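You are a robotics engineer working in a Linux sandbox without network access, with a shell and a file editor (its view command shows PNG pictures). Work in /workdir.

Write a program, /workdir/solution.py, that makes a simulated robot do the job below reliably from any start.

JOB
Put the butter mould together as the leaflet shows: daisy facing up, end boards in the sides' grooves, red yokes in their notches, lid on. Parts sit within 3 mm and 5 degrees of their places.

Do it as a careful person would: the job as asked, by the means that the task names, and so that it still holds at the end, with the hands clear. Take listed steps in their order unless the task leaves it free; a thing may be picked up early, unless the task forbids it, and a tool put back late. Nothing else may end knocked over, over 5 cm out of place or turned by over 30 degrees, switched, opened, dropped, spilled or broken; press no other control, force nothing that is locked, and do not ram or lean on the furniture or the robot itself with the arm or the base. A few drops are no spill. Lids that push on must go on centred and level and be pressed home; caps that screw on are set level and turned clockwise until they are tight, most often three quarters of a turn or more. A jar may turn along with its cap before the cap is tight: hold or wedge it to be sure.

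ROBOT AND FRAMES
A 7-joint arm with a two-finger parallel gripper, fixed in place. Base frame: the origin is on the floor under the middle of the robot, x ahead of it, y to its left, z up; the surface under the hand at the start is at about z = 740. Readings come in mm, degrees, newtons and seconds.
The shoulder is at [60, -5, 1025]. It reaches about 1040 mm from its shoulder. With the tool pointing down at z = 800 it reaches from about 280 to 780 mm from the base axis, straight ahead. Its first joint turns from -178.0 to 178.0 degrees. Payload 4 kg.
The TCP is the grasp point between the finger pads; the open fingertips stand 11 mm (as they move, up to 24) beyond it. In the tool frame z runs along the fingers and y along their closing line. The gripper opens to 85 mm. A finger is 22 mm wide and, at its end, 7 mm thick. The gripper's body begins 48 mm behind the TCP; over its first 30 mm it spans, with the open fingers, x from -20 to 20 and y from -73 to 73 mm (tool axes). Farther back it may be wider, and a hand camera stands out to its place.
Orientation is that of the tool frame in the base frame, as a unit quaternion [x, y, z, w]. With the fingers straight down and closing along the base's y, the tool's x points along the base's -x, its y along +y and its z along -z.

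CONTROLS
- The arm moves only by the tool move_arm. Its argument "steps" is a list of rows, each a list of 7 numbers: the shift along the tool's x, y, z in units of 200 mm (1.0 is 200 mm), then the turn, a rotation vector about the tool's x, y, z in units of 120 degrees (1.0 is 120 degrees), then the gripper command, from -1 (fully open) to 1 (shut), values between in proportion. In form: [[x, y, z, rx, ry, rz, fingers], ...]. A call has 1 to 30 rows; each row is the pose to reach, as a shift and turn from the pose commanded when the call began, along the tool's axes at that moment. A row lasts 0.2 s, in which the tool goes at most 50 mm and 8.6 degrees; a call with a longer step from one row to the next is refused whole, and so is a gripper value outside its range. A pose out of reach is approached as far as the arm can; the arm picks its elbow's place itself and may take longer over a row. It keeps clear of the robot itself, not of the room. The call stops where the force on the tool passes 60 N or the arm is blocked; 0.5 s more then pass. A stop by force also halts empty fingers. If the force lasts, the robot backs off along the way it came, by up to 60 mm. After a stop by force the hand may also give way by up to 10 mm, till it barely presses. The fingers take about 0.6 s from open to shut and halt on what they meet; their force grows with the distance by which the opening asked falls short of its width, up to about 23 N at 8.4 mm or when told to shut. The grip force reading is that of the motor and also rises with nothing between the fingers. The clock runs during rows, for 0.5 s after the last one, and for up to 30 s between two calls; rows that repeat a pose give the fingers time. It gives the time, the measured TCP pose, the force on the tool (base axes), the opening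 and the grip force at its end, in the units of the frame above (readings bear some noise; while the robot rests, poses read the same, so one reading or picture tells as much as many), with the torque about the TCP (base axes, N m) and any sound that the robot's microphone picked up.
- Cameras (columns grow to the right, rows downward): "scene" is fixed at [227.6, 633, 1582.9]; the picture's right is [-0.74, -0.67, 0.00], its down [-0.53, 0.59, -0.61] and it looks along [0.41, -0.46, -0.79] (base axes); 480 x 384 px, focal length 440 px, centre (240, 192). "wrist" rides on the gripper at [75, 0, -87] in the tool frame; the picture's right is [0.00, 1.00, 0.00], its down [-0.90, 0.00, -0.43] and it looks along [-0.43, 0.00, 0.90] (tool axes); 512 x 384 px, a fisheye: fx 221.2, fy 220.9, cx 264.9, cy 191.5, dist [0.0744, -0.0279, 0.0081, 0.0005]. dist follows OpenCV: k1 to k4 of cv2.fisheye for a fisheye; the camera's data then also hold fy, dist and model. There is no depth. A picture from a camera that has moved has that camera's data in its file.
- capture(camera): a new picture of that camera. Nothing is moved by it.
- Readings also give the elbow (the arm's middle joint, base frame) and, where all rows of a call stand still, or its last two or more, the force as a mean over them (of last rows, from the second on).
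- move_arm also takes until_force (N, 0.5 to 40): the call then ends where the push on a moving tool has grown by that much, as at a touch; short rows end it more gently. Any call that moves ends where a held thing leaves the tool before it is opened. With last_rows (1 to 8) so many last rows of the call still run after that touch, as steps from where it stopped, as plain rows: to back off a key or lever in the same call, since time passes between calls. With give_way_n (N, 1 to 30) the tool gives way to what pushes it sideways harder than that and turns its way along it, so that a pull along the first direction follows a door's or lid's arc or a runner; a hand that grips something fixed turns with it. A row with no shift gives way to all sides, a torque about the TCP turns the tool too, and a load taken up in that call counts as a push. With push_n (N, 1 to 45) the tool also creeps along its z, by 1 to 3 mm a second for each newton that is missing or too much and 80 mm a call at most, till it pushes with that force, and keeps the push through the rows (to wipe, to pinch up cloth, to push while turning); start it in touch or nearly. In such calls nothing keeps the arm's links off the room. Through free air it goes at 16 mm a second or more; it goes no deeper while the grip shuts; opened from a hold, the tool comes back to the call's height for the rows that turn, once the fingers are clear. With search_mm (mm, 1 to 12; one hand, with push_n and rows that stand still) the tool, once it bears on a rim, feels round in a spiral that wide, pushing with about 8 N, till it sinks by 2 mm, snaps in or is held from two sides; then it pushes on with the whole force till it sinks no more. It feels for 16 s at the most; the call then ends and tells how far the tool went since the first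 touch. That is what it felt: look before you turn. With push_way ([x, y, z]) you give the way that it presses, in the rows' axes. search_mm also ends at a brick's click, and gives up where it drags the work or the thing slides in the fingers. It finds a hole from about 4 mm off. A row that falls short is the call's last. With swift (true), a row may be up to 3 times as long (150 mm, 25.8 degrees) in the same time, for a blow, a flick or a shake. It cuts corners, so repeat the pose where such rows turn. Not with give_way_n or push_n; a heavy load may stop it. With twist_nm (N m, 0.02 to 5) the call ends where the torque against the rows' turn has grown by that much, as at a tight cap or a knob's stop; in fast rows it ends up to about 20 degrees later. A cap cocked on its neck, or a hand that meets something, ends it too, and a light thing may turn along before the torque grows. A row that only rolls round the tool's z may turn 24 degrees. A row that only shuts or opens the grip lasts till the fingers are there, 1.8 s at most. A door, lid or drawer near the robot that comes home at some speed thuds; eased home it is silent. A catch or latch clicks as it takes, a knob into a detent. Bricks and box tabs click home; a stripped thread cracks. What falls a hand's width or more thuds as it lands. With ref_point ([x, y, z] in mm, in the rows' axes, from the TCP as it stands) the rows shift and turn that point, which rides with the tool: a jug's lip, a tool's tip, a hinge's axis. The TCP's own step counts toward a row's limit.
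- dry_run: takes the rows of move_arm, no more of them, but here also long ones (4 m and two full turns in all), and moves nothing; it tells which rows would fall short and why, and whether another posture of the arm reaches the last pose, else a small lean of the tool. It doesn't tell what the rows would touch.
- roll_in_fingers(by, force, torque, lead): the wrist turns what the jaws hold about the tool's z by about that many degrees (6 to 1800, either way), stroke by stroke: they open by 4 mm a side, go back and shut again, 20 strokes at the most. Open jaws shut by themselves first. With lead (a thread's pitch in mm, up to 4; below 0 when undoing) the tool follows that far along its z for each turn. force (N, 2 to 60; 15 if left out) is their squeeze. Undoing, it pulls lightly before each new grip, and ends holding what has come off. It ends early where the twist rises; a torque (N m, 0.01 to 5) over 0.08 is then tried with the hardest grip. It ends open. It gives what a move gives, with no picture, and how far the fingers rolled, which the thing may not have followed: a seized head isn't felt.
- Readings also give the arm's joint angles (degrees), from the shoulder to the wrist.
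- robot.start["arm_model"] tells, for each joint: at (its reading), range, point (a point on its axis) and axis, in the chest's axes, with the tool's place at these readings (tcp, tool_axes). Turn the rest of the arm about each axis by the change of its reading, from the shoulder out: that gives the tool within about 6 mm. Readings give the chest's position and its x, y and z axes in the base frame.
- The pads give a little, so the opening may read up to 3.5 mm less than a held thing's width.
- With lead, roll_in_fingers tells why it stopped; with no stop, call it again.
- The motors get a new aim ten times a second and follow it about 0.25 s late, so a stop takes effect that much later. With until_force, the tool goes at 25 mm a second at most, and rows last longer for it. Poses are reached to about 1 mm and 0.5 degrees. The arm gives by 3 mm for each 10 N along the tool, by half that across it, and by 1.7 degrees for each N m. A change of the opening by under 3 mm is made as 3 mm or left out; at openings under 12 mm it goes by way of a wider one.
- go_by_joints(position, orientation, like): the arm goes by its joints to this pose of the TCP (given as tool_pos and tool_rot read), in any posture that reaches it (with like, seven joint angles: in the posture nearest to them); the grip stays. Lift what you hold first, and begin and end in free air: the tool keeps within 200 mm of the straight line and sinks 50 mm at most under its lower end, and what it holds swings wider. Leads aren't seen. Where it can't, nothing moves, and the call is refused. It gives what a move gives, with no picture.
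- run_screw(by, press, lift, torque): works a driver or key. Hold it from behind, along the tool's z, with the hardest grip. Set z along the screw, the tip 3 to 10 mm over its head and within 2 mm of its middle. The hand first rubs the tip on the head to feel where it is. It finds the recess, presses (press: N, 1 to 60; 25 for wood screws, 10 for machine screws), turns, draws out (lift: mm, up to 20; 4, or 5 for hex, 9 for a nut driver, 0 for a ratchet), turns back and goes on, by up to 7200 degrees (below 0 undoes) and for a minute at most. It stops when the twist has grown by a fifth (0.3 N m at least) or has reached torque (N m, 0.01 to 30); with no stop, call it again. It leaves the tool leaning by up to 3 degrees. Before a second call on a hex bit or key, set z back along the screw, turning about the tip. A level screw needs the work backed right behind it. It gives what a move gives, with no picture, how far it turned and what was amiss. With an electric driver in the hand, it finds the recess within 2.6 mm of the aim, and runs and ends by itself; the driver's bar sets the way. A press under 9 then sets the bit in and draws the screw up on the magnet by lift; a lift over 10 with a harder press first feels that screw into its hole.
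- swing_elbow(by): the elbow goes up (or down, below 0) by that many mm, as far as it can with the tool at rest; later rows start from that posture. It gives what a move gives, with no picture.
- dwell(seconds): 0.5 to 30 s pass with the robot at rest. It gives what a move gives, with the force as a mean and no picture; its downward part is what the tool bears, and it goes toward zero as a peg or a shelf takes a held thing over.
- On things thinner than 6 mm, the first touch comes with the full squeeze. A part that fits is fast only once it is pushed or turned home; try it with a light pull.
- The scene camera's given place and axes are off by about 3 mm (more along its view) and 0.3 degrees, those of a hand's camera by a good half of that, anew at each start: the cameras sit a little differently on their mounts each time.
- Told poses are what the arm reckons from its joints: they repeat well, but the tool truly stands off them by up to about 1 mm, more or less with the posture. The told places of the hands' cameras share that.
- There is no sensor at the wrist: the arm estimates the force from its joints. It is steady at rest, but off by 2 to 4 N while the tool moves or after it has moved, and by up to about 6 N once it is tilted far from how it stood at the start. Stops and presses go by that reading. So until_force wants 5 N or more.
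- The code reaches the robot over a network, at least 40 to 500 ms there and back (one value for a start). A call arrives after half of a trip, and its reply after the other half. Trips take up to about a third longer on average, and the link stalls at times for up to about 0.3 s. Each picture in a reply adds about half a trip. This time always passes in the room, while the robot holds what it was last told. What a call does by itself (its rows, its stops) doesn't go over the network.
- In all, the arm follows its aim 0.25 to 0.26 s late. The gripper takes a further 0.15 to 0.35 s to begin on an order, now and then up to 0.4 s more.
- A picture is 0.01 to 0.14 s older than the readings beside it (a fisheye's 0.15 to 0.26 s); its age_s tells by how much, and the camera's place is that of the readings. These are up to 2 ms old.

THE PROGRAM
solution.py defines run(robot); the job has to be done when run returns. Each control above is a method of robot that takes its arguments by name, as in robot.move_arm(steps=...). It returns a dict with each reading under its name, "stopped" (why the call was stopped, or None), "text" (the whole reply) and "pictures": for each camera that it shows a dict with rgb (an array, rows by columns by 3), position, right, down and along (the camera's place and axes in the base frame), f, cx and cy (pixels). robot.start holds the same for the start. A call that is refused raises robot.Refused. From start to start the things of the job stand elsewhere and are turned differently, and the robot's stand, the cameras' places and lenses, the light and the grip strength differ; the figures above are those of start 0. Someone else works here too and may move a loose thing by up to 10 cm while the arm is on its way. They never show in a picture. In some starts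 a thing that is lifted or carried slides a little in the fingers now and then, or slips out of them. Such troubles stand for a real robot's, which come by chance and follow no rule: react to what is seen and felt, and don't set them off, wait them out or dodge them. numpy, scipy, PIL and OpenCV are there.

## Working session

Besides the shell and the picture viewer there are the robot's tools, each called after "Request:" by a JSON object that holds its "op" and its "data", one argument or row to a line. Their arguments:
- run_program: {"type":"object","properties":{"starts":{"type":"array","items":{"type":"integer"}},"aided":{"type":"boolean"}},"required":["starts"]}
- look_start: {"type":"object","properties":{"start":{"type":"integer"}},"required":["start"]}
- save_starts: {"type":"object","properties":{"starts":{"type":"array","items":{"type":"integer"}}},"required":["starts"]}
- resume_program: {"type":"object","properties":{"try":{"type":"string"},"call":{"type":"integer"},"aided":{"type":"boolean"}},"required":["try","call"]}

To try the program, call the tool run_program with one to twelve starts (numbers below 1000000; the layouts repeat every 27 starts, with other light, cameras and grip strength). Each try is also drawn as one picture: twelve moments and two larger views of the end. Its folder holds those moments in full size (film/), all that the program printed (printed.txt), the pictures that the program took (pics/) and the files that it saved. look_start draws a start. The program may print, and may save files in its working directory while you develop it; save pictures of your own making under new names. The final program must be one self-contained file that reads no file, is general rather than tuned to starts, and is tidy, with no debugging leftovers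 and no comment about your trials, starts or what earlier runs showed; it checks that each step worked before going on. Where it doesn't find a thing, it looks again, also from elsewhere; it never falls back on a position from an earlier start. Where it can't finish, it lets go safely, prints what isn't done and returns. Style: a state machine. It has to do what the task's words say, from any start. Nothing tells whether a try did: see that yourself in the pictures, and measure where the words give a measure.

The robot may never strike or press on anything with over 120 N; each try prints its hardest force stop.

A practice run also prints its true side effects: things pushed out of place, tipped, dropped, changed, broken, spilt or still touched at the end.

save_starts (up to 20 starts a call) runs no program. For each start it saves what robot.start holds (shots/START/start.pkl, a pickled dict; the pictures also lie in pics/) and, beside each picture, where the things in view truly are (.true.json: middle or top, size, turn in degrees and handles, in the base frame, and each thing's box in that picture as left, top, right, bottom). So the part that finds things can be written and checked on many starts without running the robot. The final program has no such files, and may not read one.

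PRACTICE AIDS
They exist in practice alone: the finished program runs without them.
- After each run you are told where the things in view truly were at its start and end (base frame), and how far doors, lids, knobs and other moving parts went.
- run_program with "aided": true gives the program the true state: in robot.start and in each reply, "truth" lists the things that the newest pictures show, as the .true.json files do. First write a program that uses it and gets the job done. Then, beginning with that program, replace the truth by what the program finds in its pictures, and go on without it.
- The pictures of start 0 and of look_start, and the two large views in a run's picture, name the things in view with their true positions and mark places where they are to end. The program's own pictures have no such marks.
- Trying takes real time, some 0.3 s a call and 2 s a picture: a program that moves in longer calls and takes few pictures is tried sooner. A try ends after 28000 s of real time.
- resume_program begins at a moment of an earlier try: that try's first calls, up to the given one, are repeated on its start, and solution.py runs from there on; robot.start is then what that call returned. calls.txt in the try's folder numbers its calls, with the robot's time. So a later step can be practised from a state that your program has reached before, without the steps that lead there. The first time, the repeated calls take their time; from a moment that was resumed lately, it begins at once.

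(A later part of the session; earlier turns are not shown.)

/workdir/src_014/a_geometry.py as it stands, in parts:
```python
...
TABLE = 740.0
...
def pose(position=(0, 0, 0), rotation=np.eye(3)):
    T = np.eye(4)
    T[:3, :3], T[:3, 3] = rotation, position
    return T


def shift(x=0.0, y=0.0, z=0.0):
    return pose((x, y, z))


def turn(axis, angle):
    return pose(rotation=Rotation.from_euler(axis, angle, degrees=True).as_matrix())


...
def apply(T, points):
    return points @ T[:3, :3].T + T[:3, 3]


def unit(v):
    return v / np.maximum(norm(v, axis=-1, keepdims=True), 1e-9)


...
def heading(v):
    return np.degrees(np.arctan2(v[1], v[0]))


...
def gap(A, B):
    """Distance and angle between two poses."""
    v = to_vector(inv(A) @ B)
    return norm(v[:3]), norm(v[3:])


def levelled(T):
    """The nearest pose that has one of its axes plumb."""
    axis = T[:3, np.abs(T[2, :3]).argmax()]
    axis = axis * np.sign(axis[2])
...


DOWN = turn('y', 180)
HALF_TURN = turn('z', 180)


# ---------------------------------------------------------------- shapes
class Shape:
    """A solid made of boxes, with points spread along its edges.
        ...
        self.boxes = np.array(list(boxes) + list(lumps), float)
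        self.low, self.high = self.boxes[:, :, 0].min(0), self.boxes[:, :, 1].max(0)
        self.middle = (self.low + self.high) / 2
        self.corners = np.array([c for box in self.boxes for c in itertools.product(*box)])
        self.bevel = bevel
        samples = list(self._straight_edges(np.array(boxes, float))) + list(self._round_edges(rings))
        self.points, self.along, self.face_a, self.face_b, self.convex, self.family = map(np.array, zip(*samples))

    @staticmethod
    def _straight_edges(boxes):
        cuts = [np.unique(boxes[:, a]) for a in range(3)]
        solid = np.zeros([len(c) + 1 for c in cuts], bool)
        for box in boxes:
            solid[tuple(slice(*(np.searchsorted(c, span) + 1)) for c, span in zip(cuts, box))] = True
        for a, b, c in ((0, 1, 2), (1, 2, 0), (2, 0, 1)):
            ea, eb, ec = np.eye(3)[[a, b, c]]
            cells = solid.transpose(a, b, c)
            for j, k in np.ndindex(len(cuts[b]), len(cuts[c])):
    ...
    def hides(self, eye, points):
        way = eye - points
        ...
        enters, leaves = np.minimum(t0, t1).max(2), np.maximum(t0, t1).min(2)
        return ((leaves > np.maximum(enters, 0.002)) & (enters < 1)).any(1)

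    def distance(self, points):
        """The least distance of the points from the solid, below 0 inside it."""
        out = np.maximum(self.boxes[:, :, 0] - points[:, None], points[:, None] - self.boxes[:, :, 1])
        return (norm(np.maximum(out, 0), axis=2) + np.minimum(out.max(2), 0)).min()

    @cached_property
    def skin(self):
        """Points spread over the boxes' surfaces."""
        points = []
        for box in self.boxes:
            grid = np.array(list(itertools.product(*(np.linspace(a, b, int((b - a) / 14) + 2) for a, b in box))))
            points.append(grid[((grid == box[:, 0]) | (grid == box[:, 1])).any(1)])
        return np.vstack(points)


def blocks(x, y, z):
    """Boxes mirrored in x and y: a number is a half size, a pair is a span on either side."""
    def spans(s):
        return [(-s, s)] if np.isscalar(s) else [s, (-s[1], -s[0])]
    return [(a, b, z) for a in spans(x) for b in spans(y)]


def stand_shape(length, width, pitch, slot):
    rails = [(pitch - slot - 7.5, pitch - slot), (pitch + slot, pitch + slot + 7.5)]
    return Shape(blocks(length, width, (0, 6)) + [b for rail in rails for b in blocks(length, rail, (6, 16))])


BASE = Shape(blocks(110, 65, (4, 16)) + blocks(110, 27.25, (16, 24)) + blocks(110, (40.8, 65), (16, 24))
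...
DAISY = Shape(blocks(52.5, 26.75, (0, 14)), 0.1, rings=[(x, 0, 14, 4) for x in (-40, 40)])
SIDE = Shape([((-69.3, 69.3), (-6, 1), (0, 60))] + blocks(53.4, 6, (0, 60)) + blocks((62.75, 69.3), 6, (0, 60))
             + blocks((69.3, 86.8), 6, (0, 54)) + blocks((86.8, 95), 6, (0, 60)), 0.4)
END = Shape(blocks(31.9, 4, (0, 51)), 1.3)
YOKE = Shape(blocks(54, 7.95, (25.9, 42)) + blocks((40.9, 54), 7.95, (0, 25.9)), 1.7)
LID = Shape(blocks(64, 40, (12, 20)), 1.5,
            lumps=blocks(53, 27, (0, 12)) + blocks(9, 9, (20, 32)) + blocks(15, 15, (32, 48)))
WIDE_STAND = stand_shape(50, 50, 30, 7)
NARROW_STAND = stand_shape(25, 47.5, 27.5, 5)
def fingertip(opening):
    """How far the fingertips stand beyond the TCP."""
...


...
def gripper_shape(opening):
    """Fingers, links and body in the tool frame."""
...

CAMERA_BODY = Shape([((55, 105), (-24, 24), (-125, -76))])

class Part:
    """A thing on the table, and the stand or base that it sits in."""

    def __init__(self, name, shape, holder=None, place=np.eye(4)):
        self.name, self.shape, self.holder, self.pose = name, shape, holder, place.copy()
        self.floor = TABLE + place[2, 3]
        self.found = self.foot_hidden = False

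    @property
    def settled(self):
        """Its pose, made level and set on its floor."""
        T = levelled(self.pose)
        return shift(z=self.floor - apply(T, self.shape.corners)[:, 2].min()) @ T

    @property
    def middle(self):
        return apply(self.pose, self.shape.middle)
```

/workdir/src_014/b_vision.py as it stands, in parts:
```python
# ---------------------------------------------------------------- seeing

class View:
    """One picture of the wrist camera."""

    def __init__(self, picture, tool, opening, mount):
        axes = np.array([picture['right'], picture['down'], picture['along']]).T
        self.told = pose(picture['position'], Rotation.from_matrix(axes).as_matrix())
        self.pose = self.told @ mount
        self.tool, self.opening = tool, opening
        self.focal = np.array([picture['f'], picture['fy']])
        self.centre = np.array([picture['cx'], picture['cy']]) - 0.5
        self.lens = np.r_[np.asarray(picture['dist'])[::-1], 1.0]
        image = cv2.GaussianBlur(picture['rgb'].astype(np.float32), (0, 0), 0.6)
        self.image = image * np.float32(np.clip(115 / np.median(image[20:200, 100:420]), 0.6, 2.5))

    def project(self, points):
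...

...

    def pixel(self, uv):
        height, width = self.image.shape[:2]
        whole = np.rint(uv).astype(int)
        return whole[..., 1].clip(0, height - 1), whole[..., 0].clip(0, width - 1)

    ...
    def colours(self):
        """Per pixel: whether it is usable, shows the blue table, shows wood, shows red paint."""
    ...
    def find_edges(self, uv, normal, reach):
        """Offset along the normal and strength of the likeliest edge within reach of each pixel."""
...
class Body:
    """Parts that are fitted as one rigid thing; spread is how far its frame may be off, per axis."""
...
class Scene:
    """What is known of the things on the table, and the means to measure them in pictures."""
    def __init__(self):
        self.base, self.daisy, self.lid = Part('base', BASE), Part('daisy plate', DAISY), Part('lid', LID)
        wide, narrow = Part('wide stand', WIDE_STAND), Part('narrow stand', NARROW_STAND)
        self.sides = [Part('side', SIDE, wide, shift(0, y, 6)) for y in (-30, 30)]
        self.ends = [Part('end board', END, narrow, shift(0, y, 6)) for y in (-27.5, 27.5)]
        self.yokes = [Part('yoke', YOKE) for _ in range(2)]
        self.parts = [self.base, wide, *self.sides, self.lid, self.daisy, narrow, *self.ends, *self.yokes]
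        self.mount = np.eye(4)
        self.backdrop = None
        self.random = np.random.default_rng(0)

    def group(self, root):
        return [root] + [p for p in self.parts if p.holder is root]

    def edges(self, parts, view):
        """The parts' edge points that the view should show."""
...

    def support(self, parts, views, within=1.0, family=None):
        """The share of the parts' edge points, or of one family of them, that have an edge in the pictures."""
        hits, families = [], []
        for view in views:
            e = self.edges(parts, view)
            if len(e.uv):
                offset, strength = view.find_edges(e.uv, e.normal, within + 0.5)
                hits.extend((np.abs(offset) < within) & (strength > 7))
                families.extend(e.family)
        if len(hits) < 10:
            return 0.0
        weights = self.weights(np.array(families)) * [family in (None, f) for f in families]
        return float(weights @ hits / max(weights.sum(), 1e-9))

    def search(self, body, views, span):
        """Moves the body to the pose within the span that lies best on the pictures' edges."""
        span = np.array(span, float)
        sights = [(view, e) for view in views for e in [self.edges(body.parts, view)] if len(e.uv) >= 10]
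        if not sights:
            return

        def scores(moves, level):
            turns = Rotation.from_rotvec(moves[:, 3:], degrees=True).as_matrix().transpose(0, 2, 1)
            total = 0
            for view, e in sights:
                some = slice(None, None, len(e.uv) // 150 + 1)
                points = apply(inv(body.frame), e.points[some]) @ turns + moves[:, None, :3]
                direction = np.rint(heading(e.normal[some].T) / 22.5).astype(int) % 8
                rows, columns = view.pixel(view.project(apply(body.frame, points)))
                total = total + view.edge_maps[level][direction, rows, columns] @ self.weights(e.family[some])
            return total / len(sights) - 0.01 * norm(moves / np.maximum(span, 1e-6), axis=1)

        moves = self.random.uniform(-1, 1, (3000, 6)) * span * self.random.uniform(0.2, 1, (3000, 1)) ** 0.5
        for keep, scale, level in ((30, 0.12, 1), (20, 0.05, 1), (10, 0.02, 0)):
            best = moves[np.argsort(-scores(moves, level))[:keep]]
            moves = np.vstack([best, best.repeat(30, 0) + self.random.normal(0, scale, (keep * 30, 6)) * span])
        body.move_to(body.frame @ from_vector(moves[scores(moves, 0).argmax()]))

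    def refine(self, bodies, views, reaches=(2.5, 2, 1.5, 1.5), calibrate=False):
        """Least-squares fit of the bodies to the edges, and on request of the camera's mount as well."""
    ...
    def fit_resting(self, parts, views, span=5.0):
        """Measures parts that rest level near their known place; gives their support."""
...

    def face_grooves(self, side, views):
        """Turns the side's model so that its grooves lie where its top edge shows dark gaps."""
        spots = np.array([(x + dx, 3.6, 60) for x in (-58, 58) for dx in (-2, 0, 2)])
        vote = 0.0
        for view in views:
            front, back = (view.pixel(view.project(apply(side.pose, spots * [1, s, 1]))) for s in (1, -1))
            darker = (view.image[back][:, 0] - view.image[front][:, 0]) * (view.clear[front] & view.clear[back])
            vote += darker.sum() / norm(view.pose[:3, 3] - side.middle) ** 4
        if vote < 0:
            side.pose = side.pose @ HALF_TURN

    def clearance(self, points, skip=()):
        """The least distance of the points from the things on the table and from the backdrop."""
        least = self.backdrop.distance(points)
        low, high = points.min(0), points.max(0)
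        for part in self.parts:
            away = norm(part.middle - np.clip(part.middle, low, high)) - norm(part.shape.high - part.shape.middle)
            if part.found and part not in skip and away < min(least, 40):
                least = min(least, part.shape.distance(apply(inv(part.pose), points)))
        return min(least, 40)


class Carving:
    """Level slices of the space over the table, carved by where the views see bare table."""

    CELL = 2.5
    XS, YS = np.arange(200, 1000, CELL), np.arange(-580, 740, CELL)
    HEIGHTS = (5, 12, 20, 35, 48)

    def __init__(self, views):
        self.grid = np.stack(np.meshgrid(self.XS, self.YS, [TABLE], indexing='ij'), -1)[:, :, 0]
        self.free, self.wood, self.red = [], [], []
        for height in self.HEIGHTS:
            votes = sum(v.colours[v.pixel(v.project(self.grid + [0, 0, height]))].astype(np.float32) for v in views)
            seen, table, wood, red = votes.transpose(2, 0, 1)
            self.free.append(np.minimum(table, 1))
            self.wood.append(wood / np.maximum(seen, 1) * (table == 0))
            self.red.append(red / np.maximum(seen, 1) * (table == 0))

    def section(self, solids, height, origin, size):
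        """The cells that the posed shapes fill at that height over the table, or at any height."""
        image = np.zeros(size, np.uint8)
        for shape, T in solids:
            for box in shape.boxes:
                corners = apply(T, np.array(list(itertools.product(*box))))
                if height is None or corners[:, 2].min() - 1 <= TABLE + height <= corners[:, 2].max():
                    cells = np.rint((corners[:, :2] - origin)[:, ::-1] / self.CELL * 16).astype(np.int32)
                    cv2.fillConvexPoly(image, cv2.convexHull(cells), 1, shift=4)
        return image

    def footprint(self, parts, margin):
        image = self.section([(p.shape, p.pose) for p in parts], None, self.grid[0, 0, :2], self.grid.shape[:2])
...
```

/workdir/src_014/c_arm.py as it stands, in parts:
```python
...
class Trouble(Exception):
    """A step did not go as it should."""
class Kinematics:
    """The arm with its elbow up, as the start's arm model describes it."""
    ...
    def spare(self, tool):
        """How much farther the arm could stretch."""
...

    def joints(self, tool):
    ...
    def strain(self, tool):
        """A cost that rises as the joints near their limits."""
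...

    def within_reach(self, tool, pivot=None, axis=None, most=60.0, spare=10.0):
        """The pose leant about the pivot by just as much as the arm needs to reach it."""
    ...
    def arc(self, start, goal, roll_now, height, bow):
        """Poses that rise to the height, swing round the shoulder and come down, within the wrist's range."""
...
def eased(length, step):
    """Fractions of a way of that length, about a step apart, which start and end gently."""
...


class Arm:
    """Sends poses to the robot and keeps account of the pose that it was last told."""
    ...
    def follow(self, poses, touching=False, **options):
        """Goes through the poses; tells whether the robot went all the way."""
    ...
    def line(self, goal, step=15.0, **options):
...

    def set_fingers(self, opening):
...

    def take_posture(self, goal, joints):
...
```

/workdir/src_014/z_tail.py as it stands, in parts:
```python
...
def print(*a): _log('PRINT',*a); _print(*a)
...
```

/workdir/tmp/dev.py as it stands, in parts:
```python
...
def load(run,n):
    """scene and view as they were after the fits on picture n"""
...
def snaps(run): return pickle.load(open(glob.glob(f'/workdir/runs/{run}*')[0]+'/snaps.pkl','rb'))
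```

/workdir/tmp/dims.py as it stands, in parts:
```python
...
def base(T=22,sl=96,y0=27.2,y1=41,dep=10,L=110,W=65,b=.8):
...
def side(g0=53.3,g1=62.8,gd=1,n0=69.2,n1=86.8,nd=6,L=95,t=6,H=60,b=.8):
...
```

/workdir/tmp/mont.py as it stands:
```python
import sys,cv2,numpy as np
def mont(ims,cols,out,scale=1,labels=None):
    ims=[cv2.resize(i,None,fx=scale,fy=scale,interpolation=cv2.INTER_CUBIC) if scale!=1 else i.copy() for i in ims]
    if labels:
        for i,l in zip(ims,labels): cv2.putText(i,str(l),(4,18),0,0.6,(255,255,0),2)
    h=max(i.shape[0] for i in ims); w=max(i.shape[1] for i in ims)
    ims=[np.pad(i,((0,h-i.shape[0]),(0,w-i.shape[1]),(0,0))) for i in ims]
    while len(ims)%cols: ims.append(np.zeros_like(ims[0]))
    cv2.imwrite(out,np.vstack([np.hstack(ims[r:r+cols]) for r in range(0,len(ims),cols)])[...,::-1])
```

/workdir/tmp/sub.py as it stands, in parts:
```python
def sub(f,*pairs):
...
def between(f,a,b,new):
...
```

```bash
cd /workdir && cat src/e_job.py src/z_tail.py hook_drop.py
```

```text
# ---------------------------------------------------------------- the job

SEEN = 0.5
ORDER = (DAISY, SIDE, END, YOKE, LID)
# Places to look from: bearing and distance from the shoulder, and the tool's outward tilt.
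LOOKOUTS = ((50, 420, 0), (12, 420, 0), (-25, 420, 0), (-24, 640, 18), (10, 640, 18), (42, 640, 18))
# Places to look from round a point: the tool's turn, and its step aside as a share of its height.
ROUND = ((-100, 0), (-15, -0.7), (15, 0.7), (100, -0.7))
FEELING = [(r * np.cos(a), r * np.sin(a)) for r, n in ((1.1, 6), (2.1, 10))
           for a in np.pi / 2 + np.arange(n) * 2 * np.pi / n]


class Assembly:
    """The state machine. Each state is a method that returns the next state, or None at the end."""

    def __init__(self, robot):
        self.robot = robot
        self.arm, self.kinematics, self.scene = Arm(robot), Kinematics(robot.start), Scene()
        self.planner = Planner(self.scene, self.kinematics)
        self.seats = {}
        self.plan = None
        self.grip = None
        self.troubles = 0

    def run(self):
        state = self.begin
        while state:
            try:
                state = state()
            except (Trouble, self.robot.Refused) as trouble:
                print(f'{state.__name__}: {trouble}')
                self.troubles += 1
                state = None

    # ------------------------------------------------------------ means

    def look(self):
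        picture = self.robot.capture(camera='wrist')['pictures']['wrist']
        if self.grip is not None:
            self.plan.part.pose = self.arm.pose @ inv(self.grip)
        return View(picture, self.arm.pose, self.arm.opening, self.scene.mount)

    def check_hold(self):
        if self.grip is not None and abs(self.arm.opening - KINDS[self.plan.part.shape].width + 1) > 4:
            raise Trouble(f'the {self.plan.part.name} is not between the fingers')

    def move(self, goal, step=15.0, **options):
        arrived = self.arm.line(goal, step, **options)
        self.check_hold()
        if not arrived:
            raise Trouble(f'the arm stopped short ({self.arm.reading["stopped"]})')

    def travel(self, goal):
        """Goes to a pose in free air by the lowest arc that clears everything."""
        arm, kinematics = self.arm, self.kinematics
        part = self.plan.part if self.grip is not None else None
        lowest = min(arm.aim[2, 3], goal[2, 3])
        wanted = min([20] + [self.planner.room(T, arm.opening, part, self.grip) - 2 for T in (arm.aim, goal)])
        best_cost, best = np.inf, None
        for rise, bow in itertools.product((15, 40, 70, 100, 140, 190), (0, 70, 150)):
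            cost = rise / 100 + bow / 300
            if cost >= best_cost:
                continue
            path = kinematics.arc(arm.aim, goal, arm.reading['joint angles'][6], lowest + rise, bow)
            away = [min(norm((T - end)[:2, 3]) + gap(T, end)[1] for end in (arm.aim, goal)) for T in path]
            tight = [min(wanted + a, 20) - self.planner.room(T, arm.opening, part, self.grip) for T, a in zip(path, away)]
            cost += max(0, *tight) + max(kinematics.strain(T) for T in path)
            if cost < best_cost:
                best_cost, best = cost, path
        arrived = arm.follow(best + [goal])
        self.check_hold()
        if not arrived:
            raise Trouble(f'the arm stopped on its way ({arm.reading["stopped"]})')

    def lookout(self, bearing, distance, tilt):
        foot = shift(*self.kinematics.shoulder[:2]) @ turn('z', bearing)
        return foot @ shift(distance, 0, TABLE + 260) @ turn('y', -tilt) @ HALF_TURN @ DOWN

    def look_round(self, point, height):
        """Views of a point from several sides."""
        views = []
        for yaw, aside in sorted(ROUND, reverse=self.arm.reading['joint angles'][6] > 0):
            facing = pose(point) @ turn('z', heading(point - self.kinematics.shoulder) + 180 + yaw)
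            tool = facing @ shift(0.5 * height - 60, aside * height, height) @ DOWN
            self.travel(self.kinematics.within_reach(tool, spare=25))
            views.append(self.look())
        return views

    def fit_mould(self, view):
        """Measures the base with all that sits in it, then the play of each board."""
        scene = self.scene
        group = scene.group(scene.base)
        if scene.fit_resting(group, [view], 4) < SEEN:
            raise Trouble('the mould is not where it was')
        boards = [p for p in group if p.shape in (SIDE, END)]
        if boards:
            scene.refine([Body([p], (0.25, 0.25, 0.1, 0.05, 0.05, 0.15)) for p in boards], [view], (2, 1.5, 1.5))

    def fit_held(self, view, along, down, swing):
        """Fits the part within these bounds of its known place in the fingers; gives the support and the grip."""
        part, scene = self.plan.part, self.scene
        part.pose = shift(z=-np.mean(down)) @ view.tool @ inv(self.grip)
        pads = apply(view.tool, np.array([0, 0, fingertip(KINDS[part.shape].width) - 8]))
        drop, twist = np.ptp(down) / 2, min(swing, 5) if part.shape is LID else 0.3
        body = Body([part], (along / 2, 0.5, drop, 0.15, swing / 2, twist), pose(pads, part.pose[:3, :3]))
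        if drop > 1:
            scene.search(body, [view], (along, 0.8, drop, 0, swing, twist))
        scene.refine([body], [view], (1.5, 1.5, 1.2))
        return scene.support([part], [view]), inv(part.pose) @ view.tool

    def track_held(self, view):
        """Follows the part if it has slid down in the fingers; gives by how much, or None if it has gone astray."""
        part, scene, before = self.plan.part, self.scene, self.grip
        part.foot_hidden = True
        lower_support, lower = self.fit_held(view, 1, (1, 23), 1.5)
        _, self.grip = self.fit_held(view, 0.25, (-0.12, 0.12), 0.25)
        if lower_support > scene.support([part], [view], 1.3) + 0.08:
            self.grip, part.pose = lower, view.tool @ inv(lower)
        astray = scene.support([part], [view], 1.3, family=1) < 0.3
        part.foot_hidden = False
        return None if astray else gap(inv(before), inv(self.grip))[0]

    def sight(self):
        """Measures the held part and the mould in one picture; tells whether the part was made out."""
        view = self.look()
        if self.track_held(view) is None:
            return False
        self.fit_mould(view)
        return True

    def seat_pose(self):
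        return self.planner.seat_pose(self.plan.part.shape, self.plan.seat, self.plan.flip)

    def over(self, seat, height):
        """The tool's pose that holds the part this high over the seat."""
        return self.planner.tool_to_seat(self.plan.part.shape, seat, self.grip, height)

    def sink(self, seat, push_to, enough):
        """Pushes the part down, feeling round where it bears on a rim; gives the seat at which it went in."""
        for dx, dy in [(0, 0)] + FEELING:
            tried = seat @ shift(dx, dy)
            self.move(self.over(tried, push_to), 2.2, touching=True)
            if self.arm.pose[2, 3] < self.over(tried, enough)[2, 3]:
                return tried
        return None

    def misfit(self, part, seat):
        """How far any corner of the part is from where it belongs: along the table, and in height."""
        off = apply(inv(seat) @ part.pose, part.shape.corners) - part.shape.corners
        return norm(off[:, :2], axis=1).max(), np.abs(off[:, 2]).max()

    # ------------------------------------------------------------ states

    def begin(self):
        first = self.lookout(*LOOKOUTS[1])
        self.arm.take_posture(first, self.kinematics.joints(first))
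        return self.survey

    def survey(self):
        scene, views = self.scene, []
        for place in LOOKOUTS:
            goal = self.lookout(*place)
            self.arm.follow(self.kinematics.arc(self.arm.aim, goal, self.arm.reading['joint angles'][6], 0, 0) + [goal])
            views.append(self.look())
        carving = Carving(views)
        for root in scene.parts:
            if root.holder is None:
                found = locate(scene, root, views, carving) > SEEN
                for part in scene.group(root):
                    part.found = found
        scene.backdrop = Backdrop(carving, [p for p in scene.parts if p.found])
        if not all(p.found for p in scene.parts):
            raise Trouble('not found: ' + ', '.join(p.name for p in scene.parts if not p.found))
        for side in scene.sides:
            scene.face_grooves(side, views)
        self.views = views
        return self.calibrate

    def calibrate(self):
        """Finds how the wrist camera sits on its mount, from views of the parts from all round."""
        scene = self.scene

        def adjust(views, reaches):
            scene.refine([Body([p], (5, 5, 0.3, 0.05, 0.05, 5), prior=p.settled) for p in scene.parts],
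                         views, reaches, calibrate=True)

        adjust(self.views, (3, 2, 1.5))
        adjust(self.views + self.look_round(scene.base.middle, 125), (6, 5, 4, 3, 2, 2, 1.5, 1.5))
        return self.choose

    def choose(self):
        for shape in ORDER:
            parts = [p for p in self.scene.parts if p.shape is shape]
            loose = [p for p in parts if p not in self.seats]
            if loose:
                taken = [self.seats.get(p) for p in parts]
                self.plan = self.planner.choose(loose, [s for s in KINDS[shape].seats if s not in taken])
                return self.pick
        return self.finish

    def pick(self):
        plan, part, arm = self.plan, self.plan.part, self.arm
        depth = part.shape.high[2] - KINDS[part.shape].low
        arm.set_fingers(plan.opening)
        self.travel(self.kinematics.within_reach(shift(z=depth + 22) @ self.planner.tool_to_pick(part, plan.grip)))
        view = self.look()
        if self.scene.fit_resting([part], [view]) < SEEN:
            raise Trouble(f'the {part.name} is not where it was')
        tool = self.planner.tool_to_pick(part, plan.grip)
        self.move(self.kinematics.within_reach(shift(z=depth + 6) @ tool, spare=4))
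        self.move(tool, 5, until_force=12)
        arm.set_fingers(0)
        self.grip, part.holder, self.attempts = plan.grip, None, 0
        self.check_hold()
        self.move(self.kinematics.within_reach(shift(z=20) @ tool, spare=4), 6)
        return self.carry

    def hover(self, x=0.0, y=0.0):
        shape = self.plan.part.shape
        seat = pose(self.scene.base.pose[:3, :2] @ [x, y]) @ self.seat_pose()
        height = KINDS[shape].gates[0] + HOVER + 0.1 * shape.high[0]
        return self.kinematics.within_reach(self.over(seat, height), spare=4)

    def beside_mould(self):
        """A hover over bare table."""
        def cost(tool):
            below = apply(shift(z=TABLE - (tool @ inv(self.grip))[2, 3]) @ tool @ inv(self.grip), part.shape.skin)
            return (gap(tool, self.arm.aim)[0] / 100 + gap(tool, self.hover())[1] / 5 + self.kinematics.strain(tool)
                    - min(self.scene.clearance(below, [part]), 20) / 5)

        part = self.plan.part
        return min((self.hover(r * np.cos(a), r * np.sin(a)) for r in (80, 120, 160, 200)
                    for a in np.arange(8) * np.pi / 4), key=cost)

    def carry(self):
        self.travel(self.hover())
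        return self.align

    def gauge(self):
        """Measures anew how a part that has slid lies in the fingers; an end board needs the table behind it."""
        part = self.plan.part
        self.attempts += 1
        if self.attempts > 6:
            raise Trouble(f'the {part.name} does not go in')
        self.travel(self.beside_mould())
        view = self.look()
        fits = [self.fit_held(view, *span) for span in ((1, (-4, 22), 1.5), (4, (-4, 12), 10), (15, (-10, 22), 45))]
        support, self.grip = max(fits, key=lambda fit: fit[0] - 0.06 * [f is fit for f in fits].index(True))
        if support < SEEN:
            raise Trouble(f'the {part.name} cannot be made out in the fingers')
        return self.carry

    def align(self):
        shape = self.plan.part.shape
        if not self.sight():
            return self.gauge
        shy = shift(y=-1.2 if shape is SIDE else 0)
        height = (inv(self.seat_pose()) @ self.plan.part.pose)[2, 3]
        self.move(self.over(self.seat_pose() @ shy, height - 4), 5)
        self.move(self.over(self.seat_pose() @ shy, KINDS[shape].gates[0] + 4), 5)
        return self.insert if self.sight() else self.withdraw

    def insert(self):
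        gates, seat = KINDS[self.plan.part.shape].gates, self.seat_pose()
        for gate in gates:
            self.move(self.over(seat, gate + 1.5), 4, touching=gate != gates[0], until_force=15)
            seat = self.sink(seat, gate - 3.5, gate - 2.2)
            if seat is None:
                return self.withdraw
            if gate > 20:
                slid = self.track_held(self.look())
                if slid is None or slid > 1.5:
                    return self.withdraw
        return self.withdraw if self.sink(seat, -1.5, 2.5) is None else self.release

    def withdraw(self):
        self.move(self.hover(), 5)
        return self.gauge

    def release(self):
        part, arm = self.plan.part, self.arm
        kind = KINDS[part.shape]
        self.move(shift(z=0.3) @ arm.pose, touching=True)
        self.grip, part.pose = None, self.seat_pose()
        arm.set_fingers(kind.width + 7)
        clear = shift(z=part.shape.high[2] - kind.low + 20) @ arm.aim
        self.move(self.kinematics.within_reach(clear, spare=4), 8)
        view = self.look()
        self.fit_mould(view)
        body = Body([part], (2, 2, 0.5, 0.3, 0.3, 2))
        self.scene.search(body, [view], (2, 2, 0, 0, 0, 2))
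        self.scene.refine([body], [view])
        sideways, high = self.misfit(part, self.seat_pose())
        if self.scene.support([part], [view]) < 0.4 or sideways > 2.8 or high > 2.8:
            raise Trouble(f'the {part.name} does not sit in its place')
        part.holder, self.seats[part] = self.scene.base, self.plan.seat
        return self.choose

    def finish(self):
        self.travel(self.lookout(*LOOKOUTS[1]))
        print('The butter mould is assembled.')
        return None


def run(robot):
    Assembly(robot).run()


# ---- development logging
import pickle as _pk, time as _time, traceback as _tb
np.set_printoptions(precision=1, suppress=True, linewidth=200)
_L=[]; _S={}; _G={'n':0,'pic':None}
def _log(*a): _L.append('%3d '%_G['n']+' '.join(str(round(x,2)) if isinstance(x,float) else str(x) for x in a))
def _wrap(cls,name,after=None,before=None):
    f=getattr(cls,name,None)
    if f is None: return
    def g(self,*a,**k):
        if before: before(self,*a,**k)
        r=f(self,*a,**k)
        if after: after(self,r,*a,**k)
        return r
    g.__name__=name; setattr(cls,name,g)
class _Rob:
    def __init__(s,r): s.r=r; s.start=r.start; s.Refused=r.Refused
    def __getattr__(s,n):
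        f=getattr(s.r,n)
        def g(**k):
            _snap(); _G['n']+=1; r=f(**k)
            if n=='capture':
                _G['pic']=_G['n']; _G['truth']=r.get('truth')
            else: _log('   .',n[:4],len(k.get('steps',[])),r['t'],r['tool_pos'],'F',r['wrist_force'],'w',r['gripper_width'],'q',np.round(r['joint angles']).astype(int),r['stopped'] or '',*[f'{a}={b}' for a,b in r.items() if 'sound' in a or 'hear' in a or 'short' in a])
            return r
        return g
def _snap():
    j=_G.get('job')
    if j and _G['pic']:
        _S[_G['pic']]=dict(poses=[p.pose.copy() for p in j.scene.parts],found=[p.found for p in j.scene.parts],holder=[j.scene.parts.index(p.holder) if p.holder else None for p in j.scene.parts],mount=j.scene.mount,tool=j.arm.pose,opening=j.arm.opening,grip=j.grip,plan=j.plan and (j.scene.parts.index(j.plan.part),j.plan.seat,j.plan.flip,j.plan.grip),truth=_G.get('truth'),state=_G.get('state')); _G['pic']=None
def _st(n):
    def b(s,*a): _snap(); _G['state']=n; _log('STATE',n,'cpu',round(_time.process_time()))
    return b
for _n in 'begin survey calibrate choose pick carry gauge align withdraw insert release finish recover inspect give_up put_down right tip_over check'.split(): _wrap(Assembly,_n,before=_st(_n))
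def _plan(s,p,*a):
    k=s.kinematics; t=s.tool_to_pick(p.part,p.grip); sp=s.seat_pose(p.part.shape,p.seat,p.flip); u=s.tool_to_seat(p.part.shape,sp,p.grip,KINDS[p.part.shape].gates[0])
    _log('PLAN',p.part.name,p.part.middle,p.seat,'cost',float(p.cost),'lean',round(np.degrees(np.arcsin(p.grip[2,0]))),'x',round(p.grip[0,3]),'open',p.opening,'roll',float(gap(t,p.part.pose@p.grip)[1]),float(gap(u,sp@p.grip)[1]),'j7',round(k.joints(t)[6]),round(k.joints(u)[6]))
_wrap(Planner,'choose',_plan)
_wrap(Scene,'fit_resting',lambda s,r,parts,views,*a,**k:_log('  rest',parts[0].name,len(parts),r,parts[0].pose[:3,3],float(heading(parts[0].pose[:3,0]))))
def _tr(p):
    c=[t for t in _G.get('truth') or [] if p.name[:3] in t['name'] and 'stand' not in t['name']]
    if not c: return ''
    t=min(c,key=lambda t:norm(t['centre']-p.middle)); return 'ERR %s tilt %s est %.1f'%((p.middle-t['centre'])@p.pose[:3,:3],t['tilt'],np.degrees(np.arccos(min(1,p.pose[2,2]))))
def _gv(s,g): return to_vector(shift(z=-16)@inv(g)@s.plan.grip@shift(z=16))
_wrap(Assembly,'fit_held',lambda s,r,v,a,*b:_log('  fit',a,r[0],_gv(s,r[1]),_tr(s.plan.part)))
_wrap(Assembly,'track_held',lambda s,r,v:_log('  held',r,_gv(s,s.grip),_tr(s.plan.part)))
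_wrap(Assembly,'sight',lambda s,r:_log('  sight',r,to_vector(inv(s.seat_pose())@s.plan.part.pose)))
_wrap(Assembly,'sink',lambda s,r,seat,to,*a:_log('  SINK',to,None if r is None else (inv(seat)@r)[:2,3],'at',float(s.arm.pose[2,3]-s.over(seat,0)[2,3]),'F',s.arm.reading['wrist_force']))
_wrap(Assembly,'misfit',lambda s,r,p,seat:_log('  MISFIT',p.name,np.array(r),to_vector(inv(seat)@p.pose),_tr(p)))
_wrap(Assembly,'gauge',lambda s,r:_log('  held 20',_gv(s,s.grip)))
_wrap(Assembly,'calibrate',lambda s,r:_log('  mount',to_vector(s.scene.mount).round(2).tolist()))
_print=print
def print(*a): _log('PRINT',*a); _print(*a)
def run(robot):
    try:
        _G['job']=j=Assembly(_Rob(robot))
        if 'HOOK' in globals(): HOOK(j)
        j.run()
    except Exception:
        print(_tb.format_exc()[-900:])
    finally:
        _snap(); open('log.txt','w').write('\n'.join(_L)+'\n'); _pk.dump(_S,open('snaps.pkl','wb'))
def HOOK(j):
    rng=np.random.default_rng(int(j.robot.start['pictures']['wrist']['rgb'].sum()))
    first=int(rng.choice([0,1,2,3,4])); st={'k':0}
    def carry():
        st['k']+=1
        if st['k']<=first: return Assembly.carry(j)
        goal=j.hover(); part=j.plan.part
        path=j.kinematics.arc(j.arm.aim,goal,j.arm.reading['joint angles'][6],max(goal[2,3],j.arm.aim[2,3]+60),0)
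        f=rng.choice([0.1,0.3,0.6,0.75,1.0]); j.arm.follow(path[:max(1,int(f*len(path)))])
        j.arm.line(shift(*rng.uniform(-12,12,2))@j.arm.aim)
        j.grip=None; j.arm.set_fingers(85); part.found=False; j.seats[part]=j.plan.seat
        p=j.arm.pose[:3,3].copy(); p[2]=TABLE+20
        j.arm.line(j.kinematics.within_reach(shift(z=50)@j.arm.aim))
        _snap(); _G['state']=('drop',j.scene.parts.index(part),p); _log('DROP',part.name,f)
        j.look_round(p,170); _snap()
        return j.choose if st['k']<first+5 else None
    j.carry=carry
```

View /workdir/start0/pics/000_scene.png

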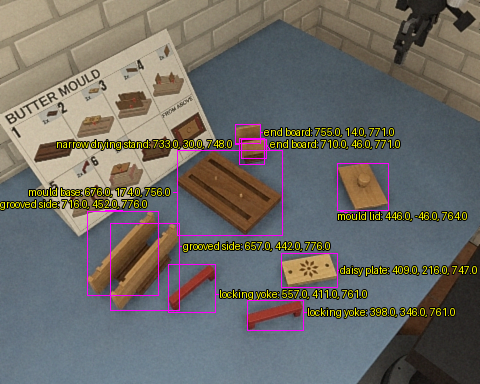

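```bash
cd /workdir && ls; ls runs | tr '\n' ' '; cat tmp/dev.py tmp/raw.py tmp/show.py tmp/sub.py; cat ev lg; ls shots | tr '\n' ' '; ls data
```

```text
build.sh
data
ev
hook_drop.py
lg
pics
runs
shots
solution.py
src
src_013
src_014
start0
tmp
002_start1 004_start0 005_start0 006_start11 006_start15 006_start2 006_start21 006_start26 006_start8 007_start0 008_start0 009_start1 010_start1 011_start1 012_start0 012_start1 013_start0 013_start2 013_start3 013_start4 013_start5 013_start6 013_start7 013_start8 014_start10 014_start11 014_start12 014_start13 014_start14 014_start15 014_start16 014_start17 014_start18 014_start19 014_start20 014_start9 015_start21 015_start22 015_start23 015_start24 015_start25 015_start26 import sys,glob,pickle,json,types,numpy as np,cv2
sys.path.insert(0,'/workdir/tmp')
from mont import mont
np.set_printoptions(precision=2,suppress=True,linewidth=170)
exec(''.join(open(f).read() for f in sorted(glob.glob('/workdir/src/[a-y]_*.py'))),globals())
def overlay(sc,v,parts=None,k=2,crop=None):
    im=v.image.clip(0,255).astype(np.uint8); im[~v.clear]=im[~v.clear]//2+[0,30,30]
    im=cv2.resize(im,None,fx=k,fy=k,interpolation=cv2.INTER_CUBIC)
    for p in parts or [p for p in sc.parts if p.found]:
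        e=sc.edges([p],v)
        if not len(e.uv): continue
        o,m=v.find_edges(e.uv,e.normal,1.5)
        for q,a,b in zip(e.uv,o,m): cv2.circle(im,tuple(np.round((q*k+(k-1)/2)*8).astype(int)),7,(0,255,0) if abs(a)<1 and b>7 else (255,0,255),-1,cv2.LINE_AA,3)
    return im if crop is None else im[int(crop[0]*k):int(crop[1]*k),int(crop[2]*k):int(crop[3]*k)]
def toolof(r): return pose(r['tool_pos'],Rotation.from_quat(r['tool_rot']).as_matrix())
def load(run,n):
    """scene and view as they were after the fits on picture n"""
    d=glob.glob(f'/workdir/runs/{run}*')[0]; A=pickle.load(open(d+'/snaps.pkl','rb')); S=A[n]
    f=sorted(glob.glob(d+'/pics/*_wrist.png'),key=lambda f:int(f.split('/')[-1].split('_')[0]))[-len(A):][sorted(A).index(n)]
    pic=json.load(open(f[:-3]+'json')); pic['rgb']=cv2.imread(f)[...,::-1]; S['pic']=pic
    sc=Scene(); sc.mount=S['mount']
    for p,T,f,h in zip(sc.parts,S['poses'],S['found'],S['holder']): p.pose,p.found,p.holder=T,f,None if h is None else sc.parts[h]
    return sc,View(pic,S['tool'],S['opening'],sc.mount),S
def snaps(run): return pickle.load(open(glob.glob(f'/workdir/runs/{run}*')[0]+'/snaps.pkl','rb'))
from dev import *
k=float(sys.argv[1]); crop=[int(a) for a in sys.argv[2].split(',')]; ims=[]; L=[]
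for a in sys.argv[3:]:
    run,ns=a.split(':')
    for n in ns.split(','):
        o=n.endswith('o'); n=int(n.rstrip('o'))
        sc,v,S=load(run,n); L.append(n)
        ims.append(overlay(sc,v,None,k,crop) if o else cv2.resize(v.image.clip(0,255).astype(np.uint8)[crop[0]:crop[1],crop[2]:crop[3]],None,fx=k,fy=k,interpolation=cv2.INTER_CUBIC))
mont(ims,min(len(ims),max(1,int(1500//ims[0].shape[1]))),'/workdir/tmp/o.png',1,L)
from dev import *
run=sys.argv[1]; ns=[int(a) for a in sys.argv[2].split(',')]; k=float(sys.argv[3]) if len(sys.argv)>3 else 2
crop=[int(a) for a in sys.argv[4].split(',')] if len(sys.argv)>4 else None
ims=[]
for n in ns:
    sc,v,S=load(run,n); ims.append(overlay(sc,v,None,k,crop))
mont(ims,min(len(ims),max(1,int(1500//ims[0].shape[1]))),'/workdir/tmp/o.png',1,[str(n) for n in ns])
def sub(f,*pairs):
    f='/workdir/'+f; s=open(f).read()
    for a,b in pairs:
        assert s.count(a)==1,(f,a,s.count(a))
        s=s.replace(a,b)
    open(f,'w').write(s)
def between(f,a,b,new):
    f='/workdir/'+f; s=open(f).read(); assert s.count(a)==1,(a,s.count(a))
    i=s.index(a); j=s.index(b,i+len(a)) if b else len(s)
    open(f,'w').write(s[:i]+new+s[j:])
#!/usr/bin/env python3
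import sys,glob,re
for d in sorted(sum((glob.glob(f'/workdir/runs/{a}*') for a in sys.argv[1:]),[])):
    out=[]; last=''; 
    L=open(d+'/log.txt').read().split('\n')
    for l in L:
        l=re.sub(' +',' ',l).strip(); w=l.split(' ')
        if len(w)<3: continue
        if w[1]=='PLAN': out.append('\n  '+w[0]+' '+w[2]+'('+re.sub(r'(cost|lean|x|open|roll|j7) ',lambda m:m.group(1)[0],l[l.index('cost'):]).replace(' x0','').replace(' r0.0 0.0','').replace(' l0','')+')')
        if w[1]=='STATE' and w[2] not in('begin','calibrate','choose','pick','carry','align','insert','release'): out.append(w[2]+'@'+w[0])
        if w[1]=='held' and w[2]!='None' and float(w[2])>1.2: out.append(l[l.index('['):l.index(']')+1].replace('[ ','[')+'@'+w[0])
        if w[1]=='SINK' and not re.search(r'\[ ?-?0\. -?0\.\]',l): out.append('SINK'+w[2]+l[l.index(w[2],8)+len(w[2]):l.index(' at')]+'@'+w[0])
        if w[1]=='PRINT': out.append('"'+' '.join(w[2:])+'"')
    s=' '.join(out); s='\n'.join(x for x in s.split('\n') if not re.fullmatch(r' +\d+ \w+\(c0\.\d+ o[\d.]+ j[-\d ]+\) ?',x))
    print(d.split('/')[-1],s)
#!/bin/bash
# ./lg run [from [to]] : log without call lines
awk -v a=${2:-0} -v b=${3:-99999} '$1>=a && $1<=b' /workdir/runs/$1/log.txt | if [ -z "$4" ]; then grep -v '^ *[0-9]* *\. '; else cat; fi | sed 's/  */ /g' | cut -c1-170
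0 1 10 11 12 13 14 15 16 17 18 19 2 20 21 22 23 24 25 26 3 4 5 6 7 8 9 close0.pkl
survey11.pkl
survey15.pkl
survey2.pkl
survey21.pkl
survey26.pkl
survey8.pkl
```

```bash
cd /workdir/tmp && cat > t1.py <<'E'
from dev import *
import collections
R=collections.defaultdict(list)
for s in range(27):
    f=glob.glob(f'/workdir/shots/{s}/**/*scene*.true.json',recursive=True)[0]
    T=json.load(open(f)); T=T if isinstance(T,list) else T.get('things',T)
    for t in T:
        c=t.get('centre') or t.get('middle')
        if c: R[t['name']].append((heading(np.array(c)-[60,0,0]),np.hypot(c[0]-60,c[1]),c[0],c[1]))
for k,v in R.items():
    v=np.array(v); print(k,len(v),v.min(0).round(),v.max(0).round())
for run,name in (('014_start9','lid'),('014_start13','daisy'),('015_start24','base')):
    last=None
    for n,S in sorted(snaps(run).items()):
        for t in S['truth'] or []:
            if name in t['name']:
                c=np.array(t['centre'])
                if last is not None and norm(c-last[1])>20: print(run,name,'between',last[0],n,S['state'],last[1],c)
                last=(n,c)
E
python3 t1.py; cd ..; ./lg 013_start7 22 40 1 | tail -12
```

```text
mould base 27 [ -3. 411. 429. -24.] [ 31. 698. 740. 254.]
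daisy plate 27 [ -26.  347.  393. -223.] [ 35. 703. 726. 279.]
grooved side 54 [ 14. 650. 570. 182.] [ 44. 861. 791. 519.]
end board 54 [ -17.  508.  563. -193.] [  4. 738. 797.  48.]
locking yoke 54 [ 10. 365. 337.  76.] [ 57. 695. 685. 501.]
mould lid 27 [ -29.  389.  446. -383.] [  6. 801. 780.  60.]
narrow drying stand 14 [ -12.  533.  589. -143.] [  3. 700. 760.  33.]
wide drying stand 4 [ 29. 672. 598. 328.] [ 40. 780. 666. 506.]
014_start9 lid between 175 178 pick [ 662. -237.  764.] [ 613. -206.  764.]
014_start13 daisy between 19 23 pick [461. 279. 747.] [476. 222. 747.]
015_start24 base between 21 24 pick [537. 103. 756.] [520.  48. 756.]
 22 . move 17 75.6 [431.1, -95.7, 796.4] F [0.1, -0.3, 1.5] w 70.4 q [ 6 35 29 118 -30 34 -49] 
 23 rest daisy plate 1 0.91 [430. -95.6 740.2] 86.79
 24 . move 3 77.1 [430.5, -95.6, 780.0] F [-0.6, -1.1, 2.0] w 70.0 q [ 5 37 27 119 -32 31 -48] 
 25 . move 5 78.7 [429.6, -95.1, 762.3] F [-1.2, -0.6, 1.3] w 70.4 q [ 3 39 25 120 -34 28 -46] 
 26 . move 1 80.4 [429.7, -95.1, 762.5] F [-0.8, -0.7, 0.4] w 53.6 q [ 3 39 25 120 -34 28 -46] 
 27 . move 5 82.0 [430.3, -95.5, 782.1] F [-1.0, 0.1, -1.1] w 53.6 q [ 4 36 27 119 -32 32 -48] 
 27 STATE carry cpu 19
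 28 . move 20 84.9 [534.7, 45.4, 822.0] F [-0.6, -0.8, 1.6] w 0.0 q [ 24 40 29 99 -25 48 -66] stopped in row 11: the held thing left the tool; the commanded pose is now t
 28 PRINT carry: the daisy plate is not between the fingers
```

```bash
cd /workdir && cp -r src src_015 && cd tmp && cat > e1.py <<'E'
from sub import *
sub('src/a_geometry.py',
("""HALF_TURN = turn('z', 180)
""","""HALF_TURN = turn('z', 180)
STANCES = [turn('x', 90 * i) for i in range(4)] + [turn('y', 90), turn('y', -90)]
"""),
("""    @cached_property
    def skin(self):""","""    def set_on(self, T, floor):
        \"\"\"The pose raised or lowered till the solid touches a floor at that height.\"\"\"
        return shift(z=floor - apply(T, self.corners)[:, 2].min()) @ T

    def flip(self, axis):
        return pose(self.middle) @ turn(axis, 180) @ pose(-self.middle)

    @cached_property
    def skin(self):"""))
between('src/a_geometry.py','CAMERA_BODY =',None,'''WRIST = Shape([((55, 105), (-24, 24), (-125, -76))], lumps=blocks(40, 40, (-190, -80)))


class Part:
    """A thing on the table.

    holder is the stand or base that it sits in, floor the height that it rests level on (None once it is held, or
    has fallen and leans), seat its place in the mould once it sits there.
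    """

    def __init__(self, name, shape, holder=None, place=np.eye(4)):
        self.name, self.shape = name, shape
        self.found = self.foot_hidden = False
        self.put(shift(z=TABLE) @ place, holder)

    def put(self, place, holder=None):
        self.pose, self.holder, self.seat = place, holder, None
        self.floor = apply(place, self.shape.corners)[:, 2].min()

    def loosen(self):
        self.holder = self.floor = self.seat = None

    @property
    def settled(self):
        """Its pose, made level and set on its floor."""
        return self.pose if self.floor is None else self.shape.set_on(levelled(self.pose), self.floor)

    @property
    def middle(self):
        return apply(self.pose, self.shape.middle)

    def misfit(self, place):
        """How far any of its corners is from that place: along the table, and in height."""
        off = apply(inv(place) @ self.pose, self.shape.corners) - self.shape.corners
        return norm(off[:, :2], axis=1).max(), np.abs(off[:, 2]).max()


def solids_of(parts):
    return [(p.shape, p.pose) for p in parts]


''')
f='src/b_vision.py'
sub(f,
('''    """One picture of the wrist camera."""

    def __init__(self, picture, tool, opening, mount):''','''    """One picture of the wrist camera; hand lists the posed shapes that hide the room from it."""

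    def __init__(self, picture, mount, tool, hand):'''),
("self.tool, self.opening = tool, opening","self.tool, self.hand = tool, hand"),
('''    @staticmethod
    def contrast(step):''','''    @cached_property
    def bare(self):
        """The pixels that lie well within bare table."""
        return cv2.erode(self.colours[..., 1].astype(np.uint8), np.ones((5, 5))) > 0

    @staticmethod
    def contrast(step):'''),
("        self.backdrop = None\n","        self.table = None\n"),
('''    def group(self, root):''','''    @property
    def known(self):
        return [p for p in self.parts if p.found]

    @property
    def missing(self):
        return [p for p in self.parts if not p.found and p.shape not in (WIDE_STAND, NARROW_STAND)]

    def group(self, root):'''),
)
between(f,'''    @cached_property
    def clear(self):''','    def pixel(self, uv):','''    @cached_property
    def rays(self):
        """Directions through every fourth pixel, in the camera's frame."""
        height, width = self.image.shape[:2]
        q = (np.stack(np.meshgrid(np.arange(1.5, width, 4), np.arange(1.5, height, 4)), -1) - self.centre) / self.focal
        angles = np.linspace(0, 1.5, 100)
        angle = np.interp(norm(q, axis=2), angles * np.polyval(self.lens, angles ** 2), angles)
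        return np.dstack([unit(q) * np.sin(angle)[..., None], np.cos(angle)])

    def past(self, solids):
        """The pixels that look well past these posed shapes and lie within the rim of the lens."""
        far = apply(self.pose, 1500 * self.rays.reshape(-1, 3))
        hidden = self.rays[..., 2] < 0.45
        for shape, T in solids:
            hidden |= shape.hides(apply(inv(T), self.pose[:3, 3]), apply(inv(T), far)).reshape(hidden.shape)
        return cv2.dilate(hidden.repeat(4, 0).repeat(4, 1).astype(np.uint8), np.ones((9, 9)), borderValue=1) == 0

    @cached_property
    def clear(self):
        return self.past(self.hand)

''')
between(f,'    def support(self, parts','    def search(self','''    def support(self, parts, views, within=1.0, family=None):
        """The share of the parts' edge points, or of one family of them, that have an edge in the pictures.

        Points that fall on bare table count against it.
        """
        hits, families = [], []
        for view in views:
            e = self.edges(parts, view)
            if len(e.uv):
                offset, strength = view.find_edges(e.uv, e.normal, within + 0.5)
                hits.extend(np.where(view.bare[view.pixel(e.uv)], -2, (np.abs(offset) < within) & (strength > 7)))
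                families.extend(e.family)
        if len(hits) < 10:
            return 0.0
        weights = self.weights(np.array(families)) * [family in (None, f) for f in families]
        return float(weights @ hits / max(weights.sum(), 1e-9))

''')
between(f,'    def face_grooves(self',None,'''    def clearance(self, points, skip=()):
        """The least distance of the points from the table, the things on it and the backdrop."""
        low, high = points.min(0), points.max(0)
        least = min(low[2] - TABLE + 2, self.table.backdrop_distance(points) if self.table else 40, 40)
        for part in self.known:
            away = norm(part.middle - np.clip(part.middle, low, high)) - norm(part.shape.high - part.shape.middle)
            if part not in skip and away < least:
                least = min(least, part.shape.distance(apply(inv(part.pose), points)))
        return least


def shades(view, part, spots):
    """How light these spots on the part look; None unless all are in view."""
    pixels = view.pixel(view.project(apply(part.pose, np.array(spots, float))))
    return view.image[pixels][:, 0] + 1 if view.clear[pixels].all() else None


def groove_vote(view, side):
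    """Above 0 if the side's top shows dark gaps where its model has the grooves."""
    front, back = (shades(view, side, [(x + dx, y, 60) for x in (-58, 58) for dx in (-2, 0, 2)]) for y in (3.6, -3.6))
    return 0 if front is None or back is None or side.pose[2, 2] < 0.9 else np.log(back / front).mean()


def daisy_vote(view, plate):
    """Above 0 if the carved flower is on the top face of the plate's model."""
    facing = unit(apply(inv(plate.pose), view.pose[:3, 3]) - DAISY.middle)[2]
    face = shades(view, plate, [(x, y, 14 * (facing > 0)) for x in range(-20, 21, 2) for y in range(-20, 21, 2)])
    if face is None or abs(facing) < 0.25:
        return 0
    return facing * (0.7 - np.percentile(face, 8) / np.percentile(face, 80))


def face_right_way(part, views):
    """Turns the model of a side or of the daisy plate round if the pictures say so; tells whether it did."""
    vote, axis = {SIDE: (groove_vote, 'z'), DAISY: (daisy_vote, 'x')}.get(part.shape, (None, None))
    if vote is None or sum(vote(v, part) / norm(v.pose[:3, 3] - part.middle) ** 4 for v in views) >= 0:
        return False
    part.pose = part.pose @ part.shape.flip(axis)
    return True


# ---------------------------------------------------------------- finding

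class TableMap:
    """Level slices of the space over the table, carved by where the views see bare table."""

    CELL = 2.5
    XS, YS = np.arange(200, 1000, CELL), np.arange(-580, 740, CELL)
    GRID = np.stack(np.meshgrid(XS, YS, [TABLE], indexing='ij'), -1)[:, :, 0]
    HEIGHTS = (5, 12, 20, 35, 48)

    def __init__(self, views):
        self.free, self.wood, self.red = [], [], []
        for height in self.HEIGHTS:
            votes = sum(v.colours[v.pixel(v.project(self.GRID + [0, 0, height]))].astype(np.float32) for v in views)
            seen, table, wood, red = votes.transpose(2, 0, 1)
            self.free.append(np.minimum(table, 1))
            self.wood.append(wood / np.maximum(seen, 1) * (table == 0))
            self.red.append(red / np.maximum(seen, 1) * (table == 0))
        self.outline([])

    def outline(self, parts):
        """Marks out the table's top, and the foot of whatever stands behind it, such as the leaflet."""
        bare = (cv2.morphologyEx(self.free[0], cv2.MORPH_OPEN, np.ones((3, 3))) > 0) | self.footprint(parts, 8)
        self.foot = minimum_filter1d((bare * self.XS[:, None]).max(0), 13)
        self.top = np.maximum.accumulate(bare, 0) & (self.XS[:, None] < self.foot)

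    def backdrop_distance(self, points):
        ahead = np.interp(points[:, 1], self.YS, self.foot) - points[:, 0]
        return (0.83 * ahead + 0.55 * (points[:, 2] - TABLE)).min()

    def section(self, solids, height, origin, size):
        """The cells that the posed shapes fill at that height over the table, or at any height."""
        image = np.zeros(size, np.uint8)
        for shape, T in solids:
            for corners in apply(T, shape.corners).reshape(-1, 8, 3):
                if height is None or corners[:, 2].min() - 1 <= TABLE + height <= corners[:, 2].max():
                    cells = np.rint((corners[:, :2] - origin)[:, ::-1] / self.CELL * 16).astype(np.int32)
                    cv2.fillConvexPoly(image, cv2.convexHull(cells), 1, shift=4)
        return image

    def footprint(self, parts, margin):
        return self.grown(self.section(solids_of(parts), None, self.GRID[0, 0, :2], self.GRID.shape[:2]), margin) > 0

    @staticmethod
    def grown(image, cells):
        return cv2.dilate(image, cv2.getStructuringElement(cv2.MORPH_ELLIPSE, (2 * cells + 1,) * 2))

    def peaks(self, score, least, apart, count):
        for _ in range(count):
            i, j = np.unravel_index(score.argmax(), score.shape)
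            if score[i, j] < least:
                return
            yield i, j
            score[max(i - apart, 0):i + apart + 1, max(j - apart, 0):j + apart + 1] = -1

    def candidates(self, solids, known):
        """The likeliest shifts and turns on the table for these posed shapes, away from the known parts."""
        half = int(max(norm(apply(T, s.skin)[:, :2], axis=1).max() for s, T in solids) / self.CELL) + 7
        origin, size = np.full(2, -half * self.CELL), (2 * half + 1,) * 2
        vacant = ~self.footprint(known, 1)
        filled = [m * vacant for m in (self.red if solids[0][0] is YOKE else self.wood)]
        best, best_yaw = np.full(vacant.shape, -1.0), np.zeros(vacant.shape)
        for yaw in range(-90, 90, 6):
            turned = [(s, turn('z', yaw) @ T) for s, T in solids]
            inside = around = inside_area = around_area = 0
            for height, full, free in zip(self.HEIGHTS, filled, self.free):
                cut = self.section(turned, height, origin, size)
                if cut.any():
                    ring = self.grown(cut, 5) - self.grown(cut, 1)
                    inside = inside + cv2.filter2D(full, -1, np.float32(cut), borderType=cv2.BORDER_CONSTANT)
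                    around = around + cv2.filter2D(free, -1, np.float32(ring), borderType=cv2.BORDER_CONSTANT)
                    inside_area, around_area = inside_area + int(cut.sum()), around_area + int(ring.sum())
            score = inside / inside_area * around / around_area
            best_yaw[score > best] = yaw
            best = np.maximum(best, score)
        return [shift(*self.GRID[cell][:2]) @ turn('z', best_yaw[cell]) for cell in self.peaks(best, 0.15, 6, 4)]

    def strange_spots(self, views, known):
        """Places where the views show wood or paint that none of the known parts accounts for."""
        votes = sum((v.colours[..., 2:].any(2) & v.past(solids_of(known)))[v.pixel(v.project(self.GRID + [0, 0, 5]))]
                    for v in views)
        strange = np.float32(self.top & (self.free[0] == 0) & (votes > 1))
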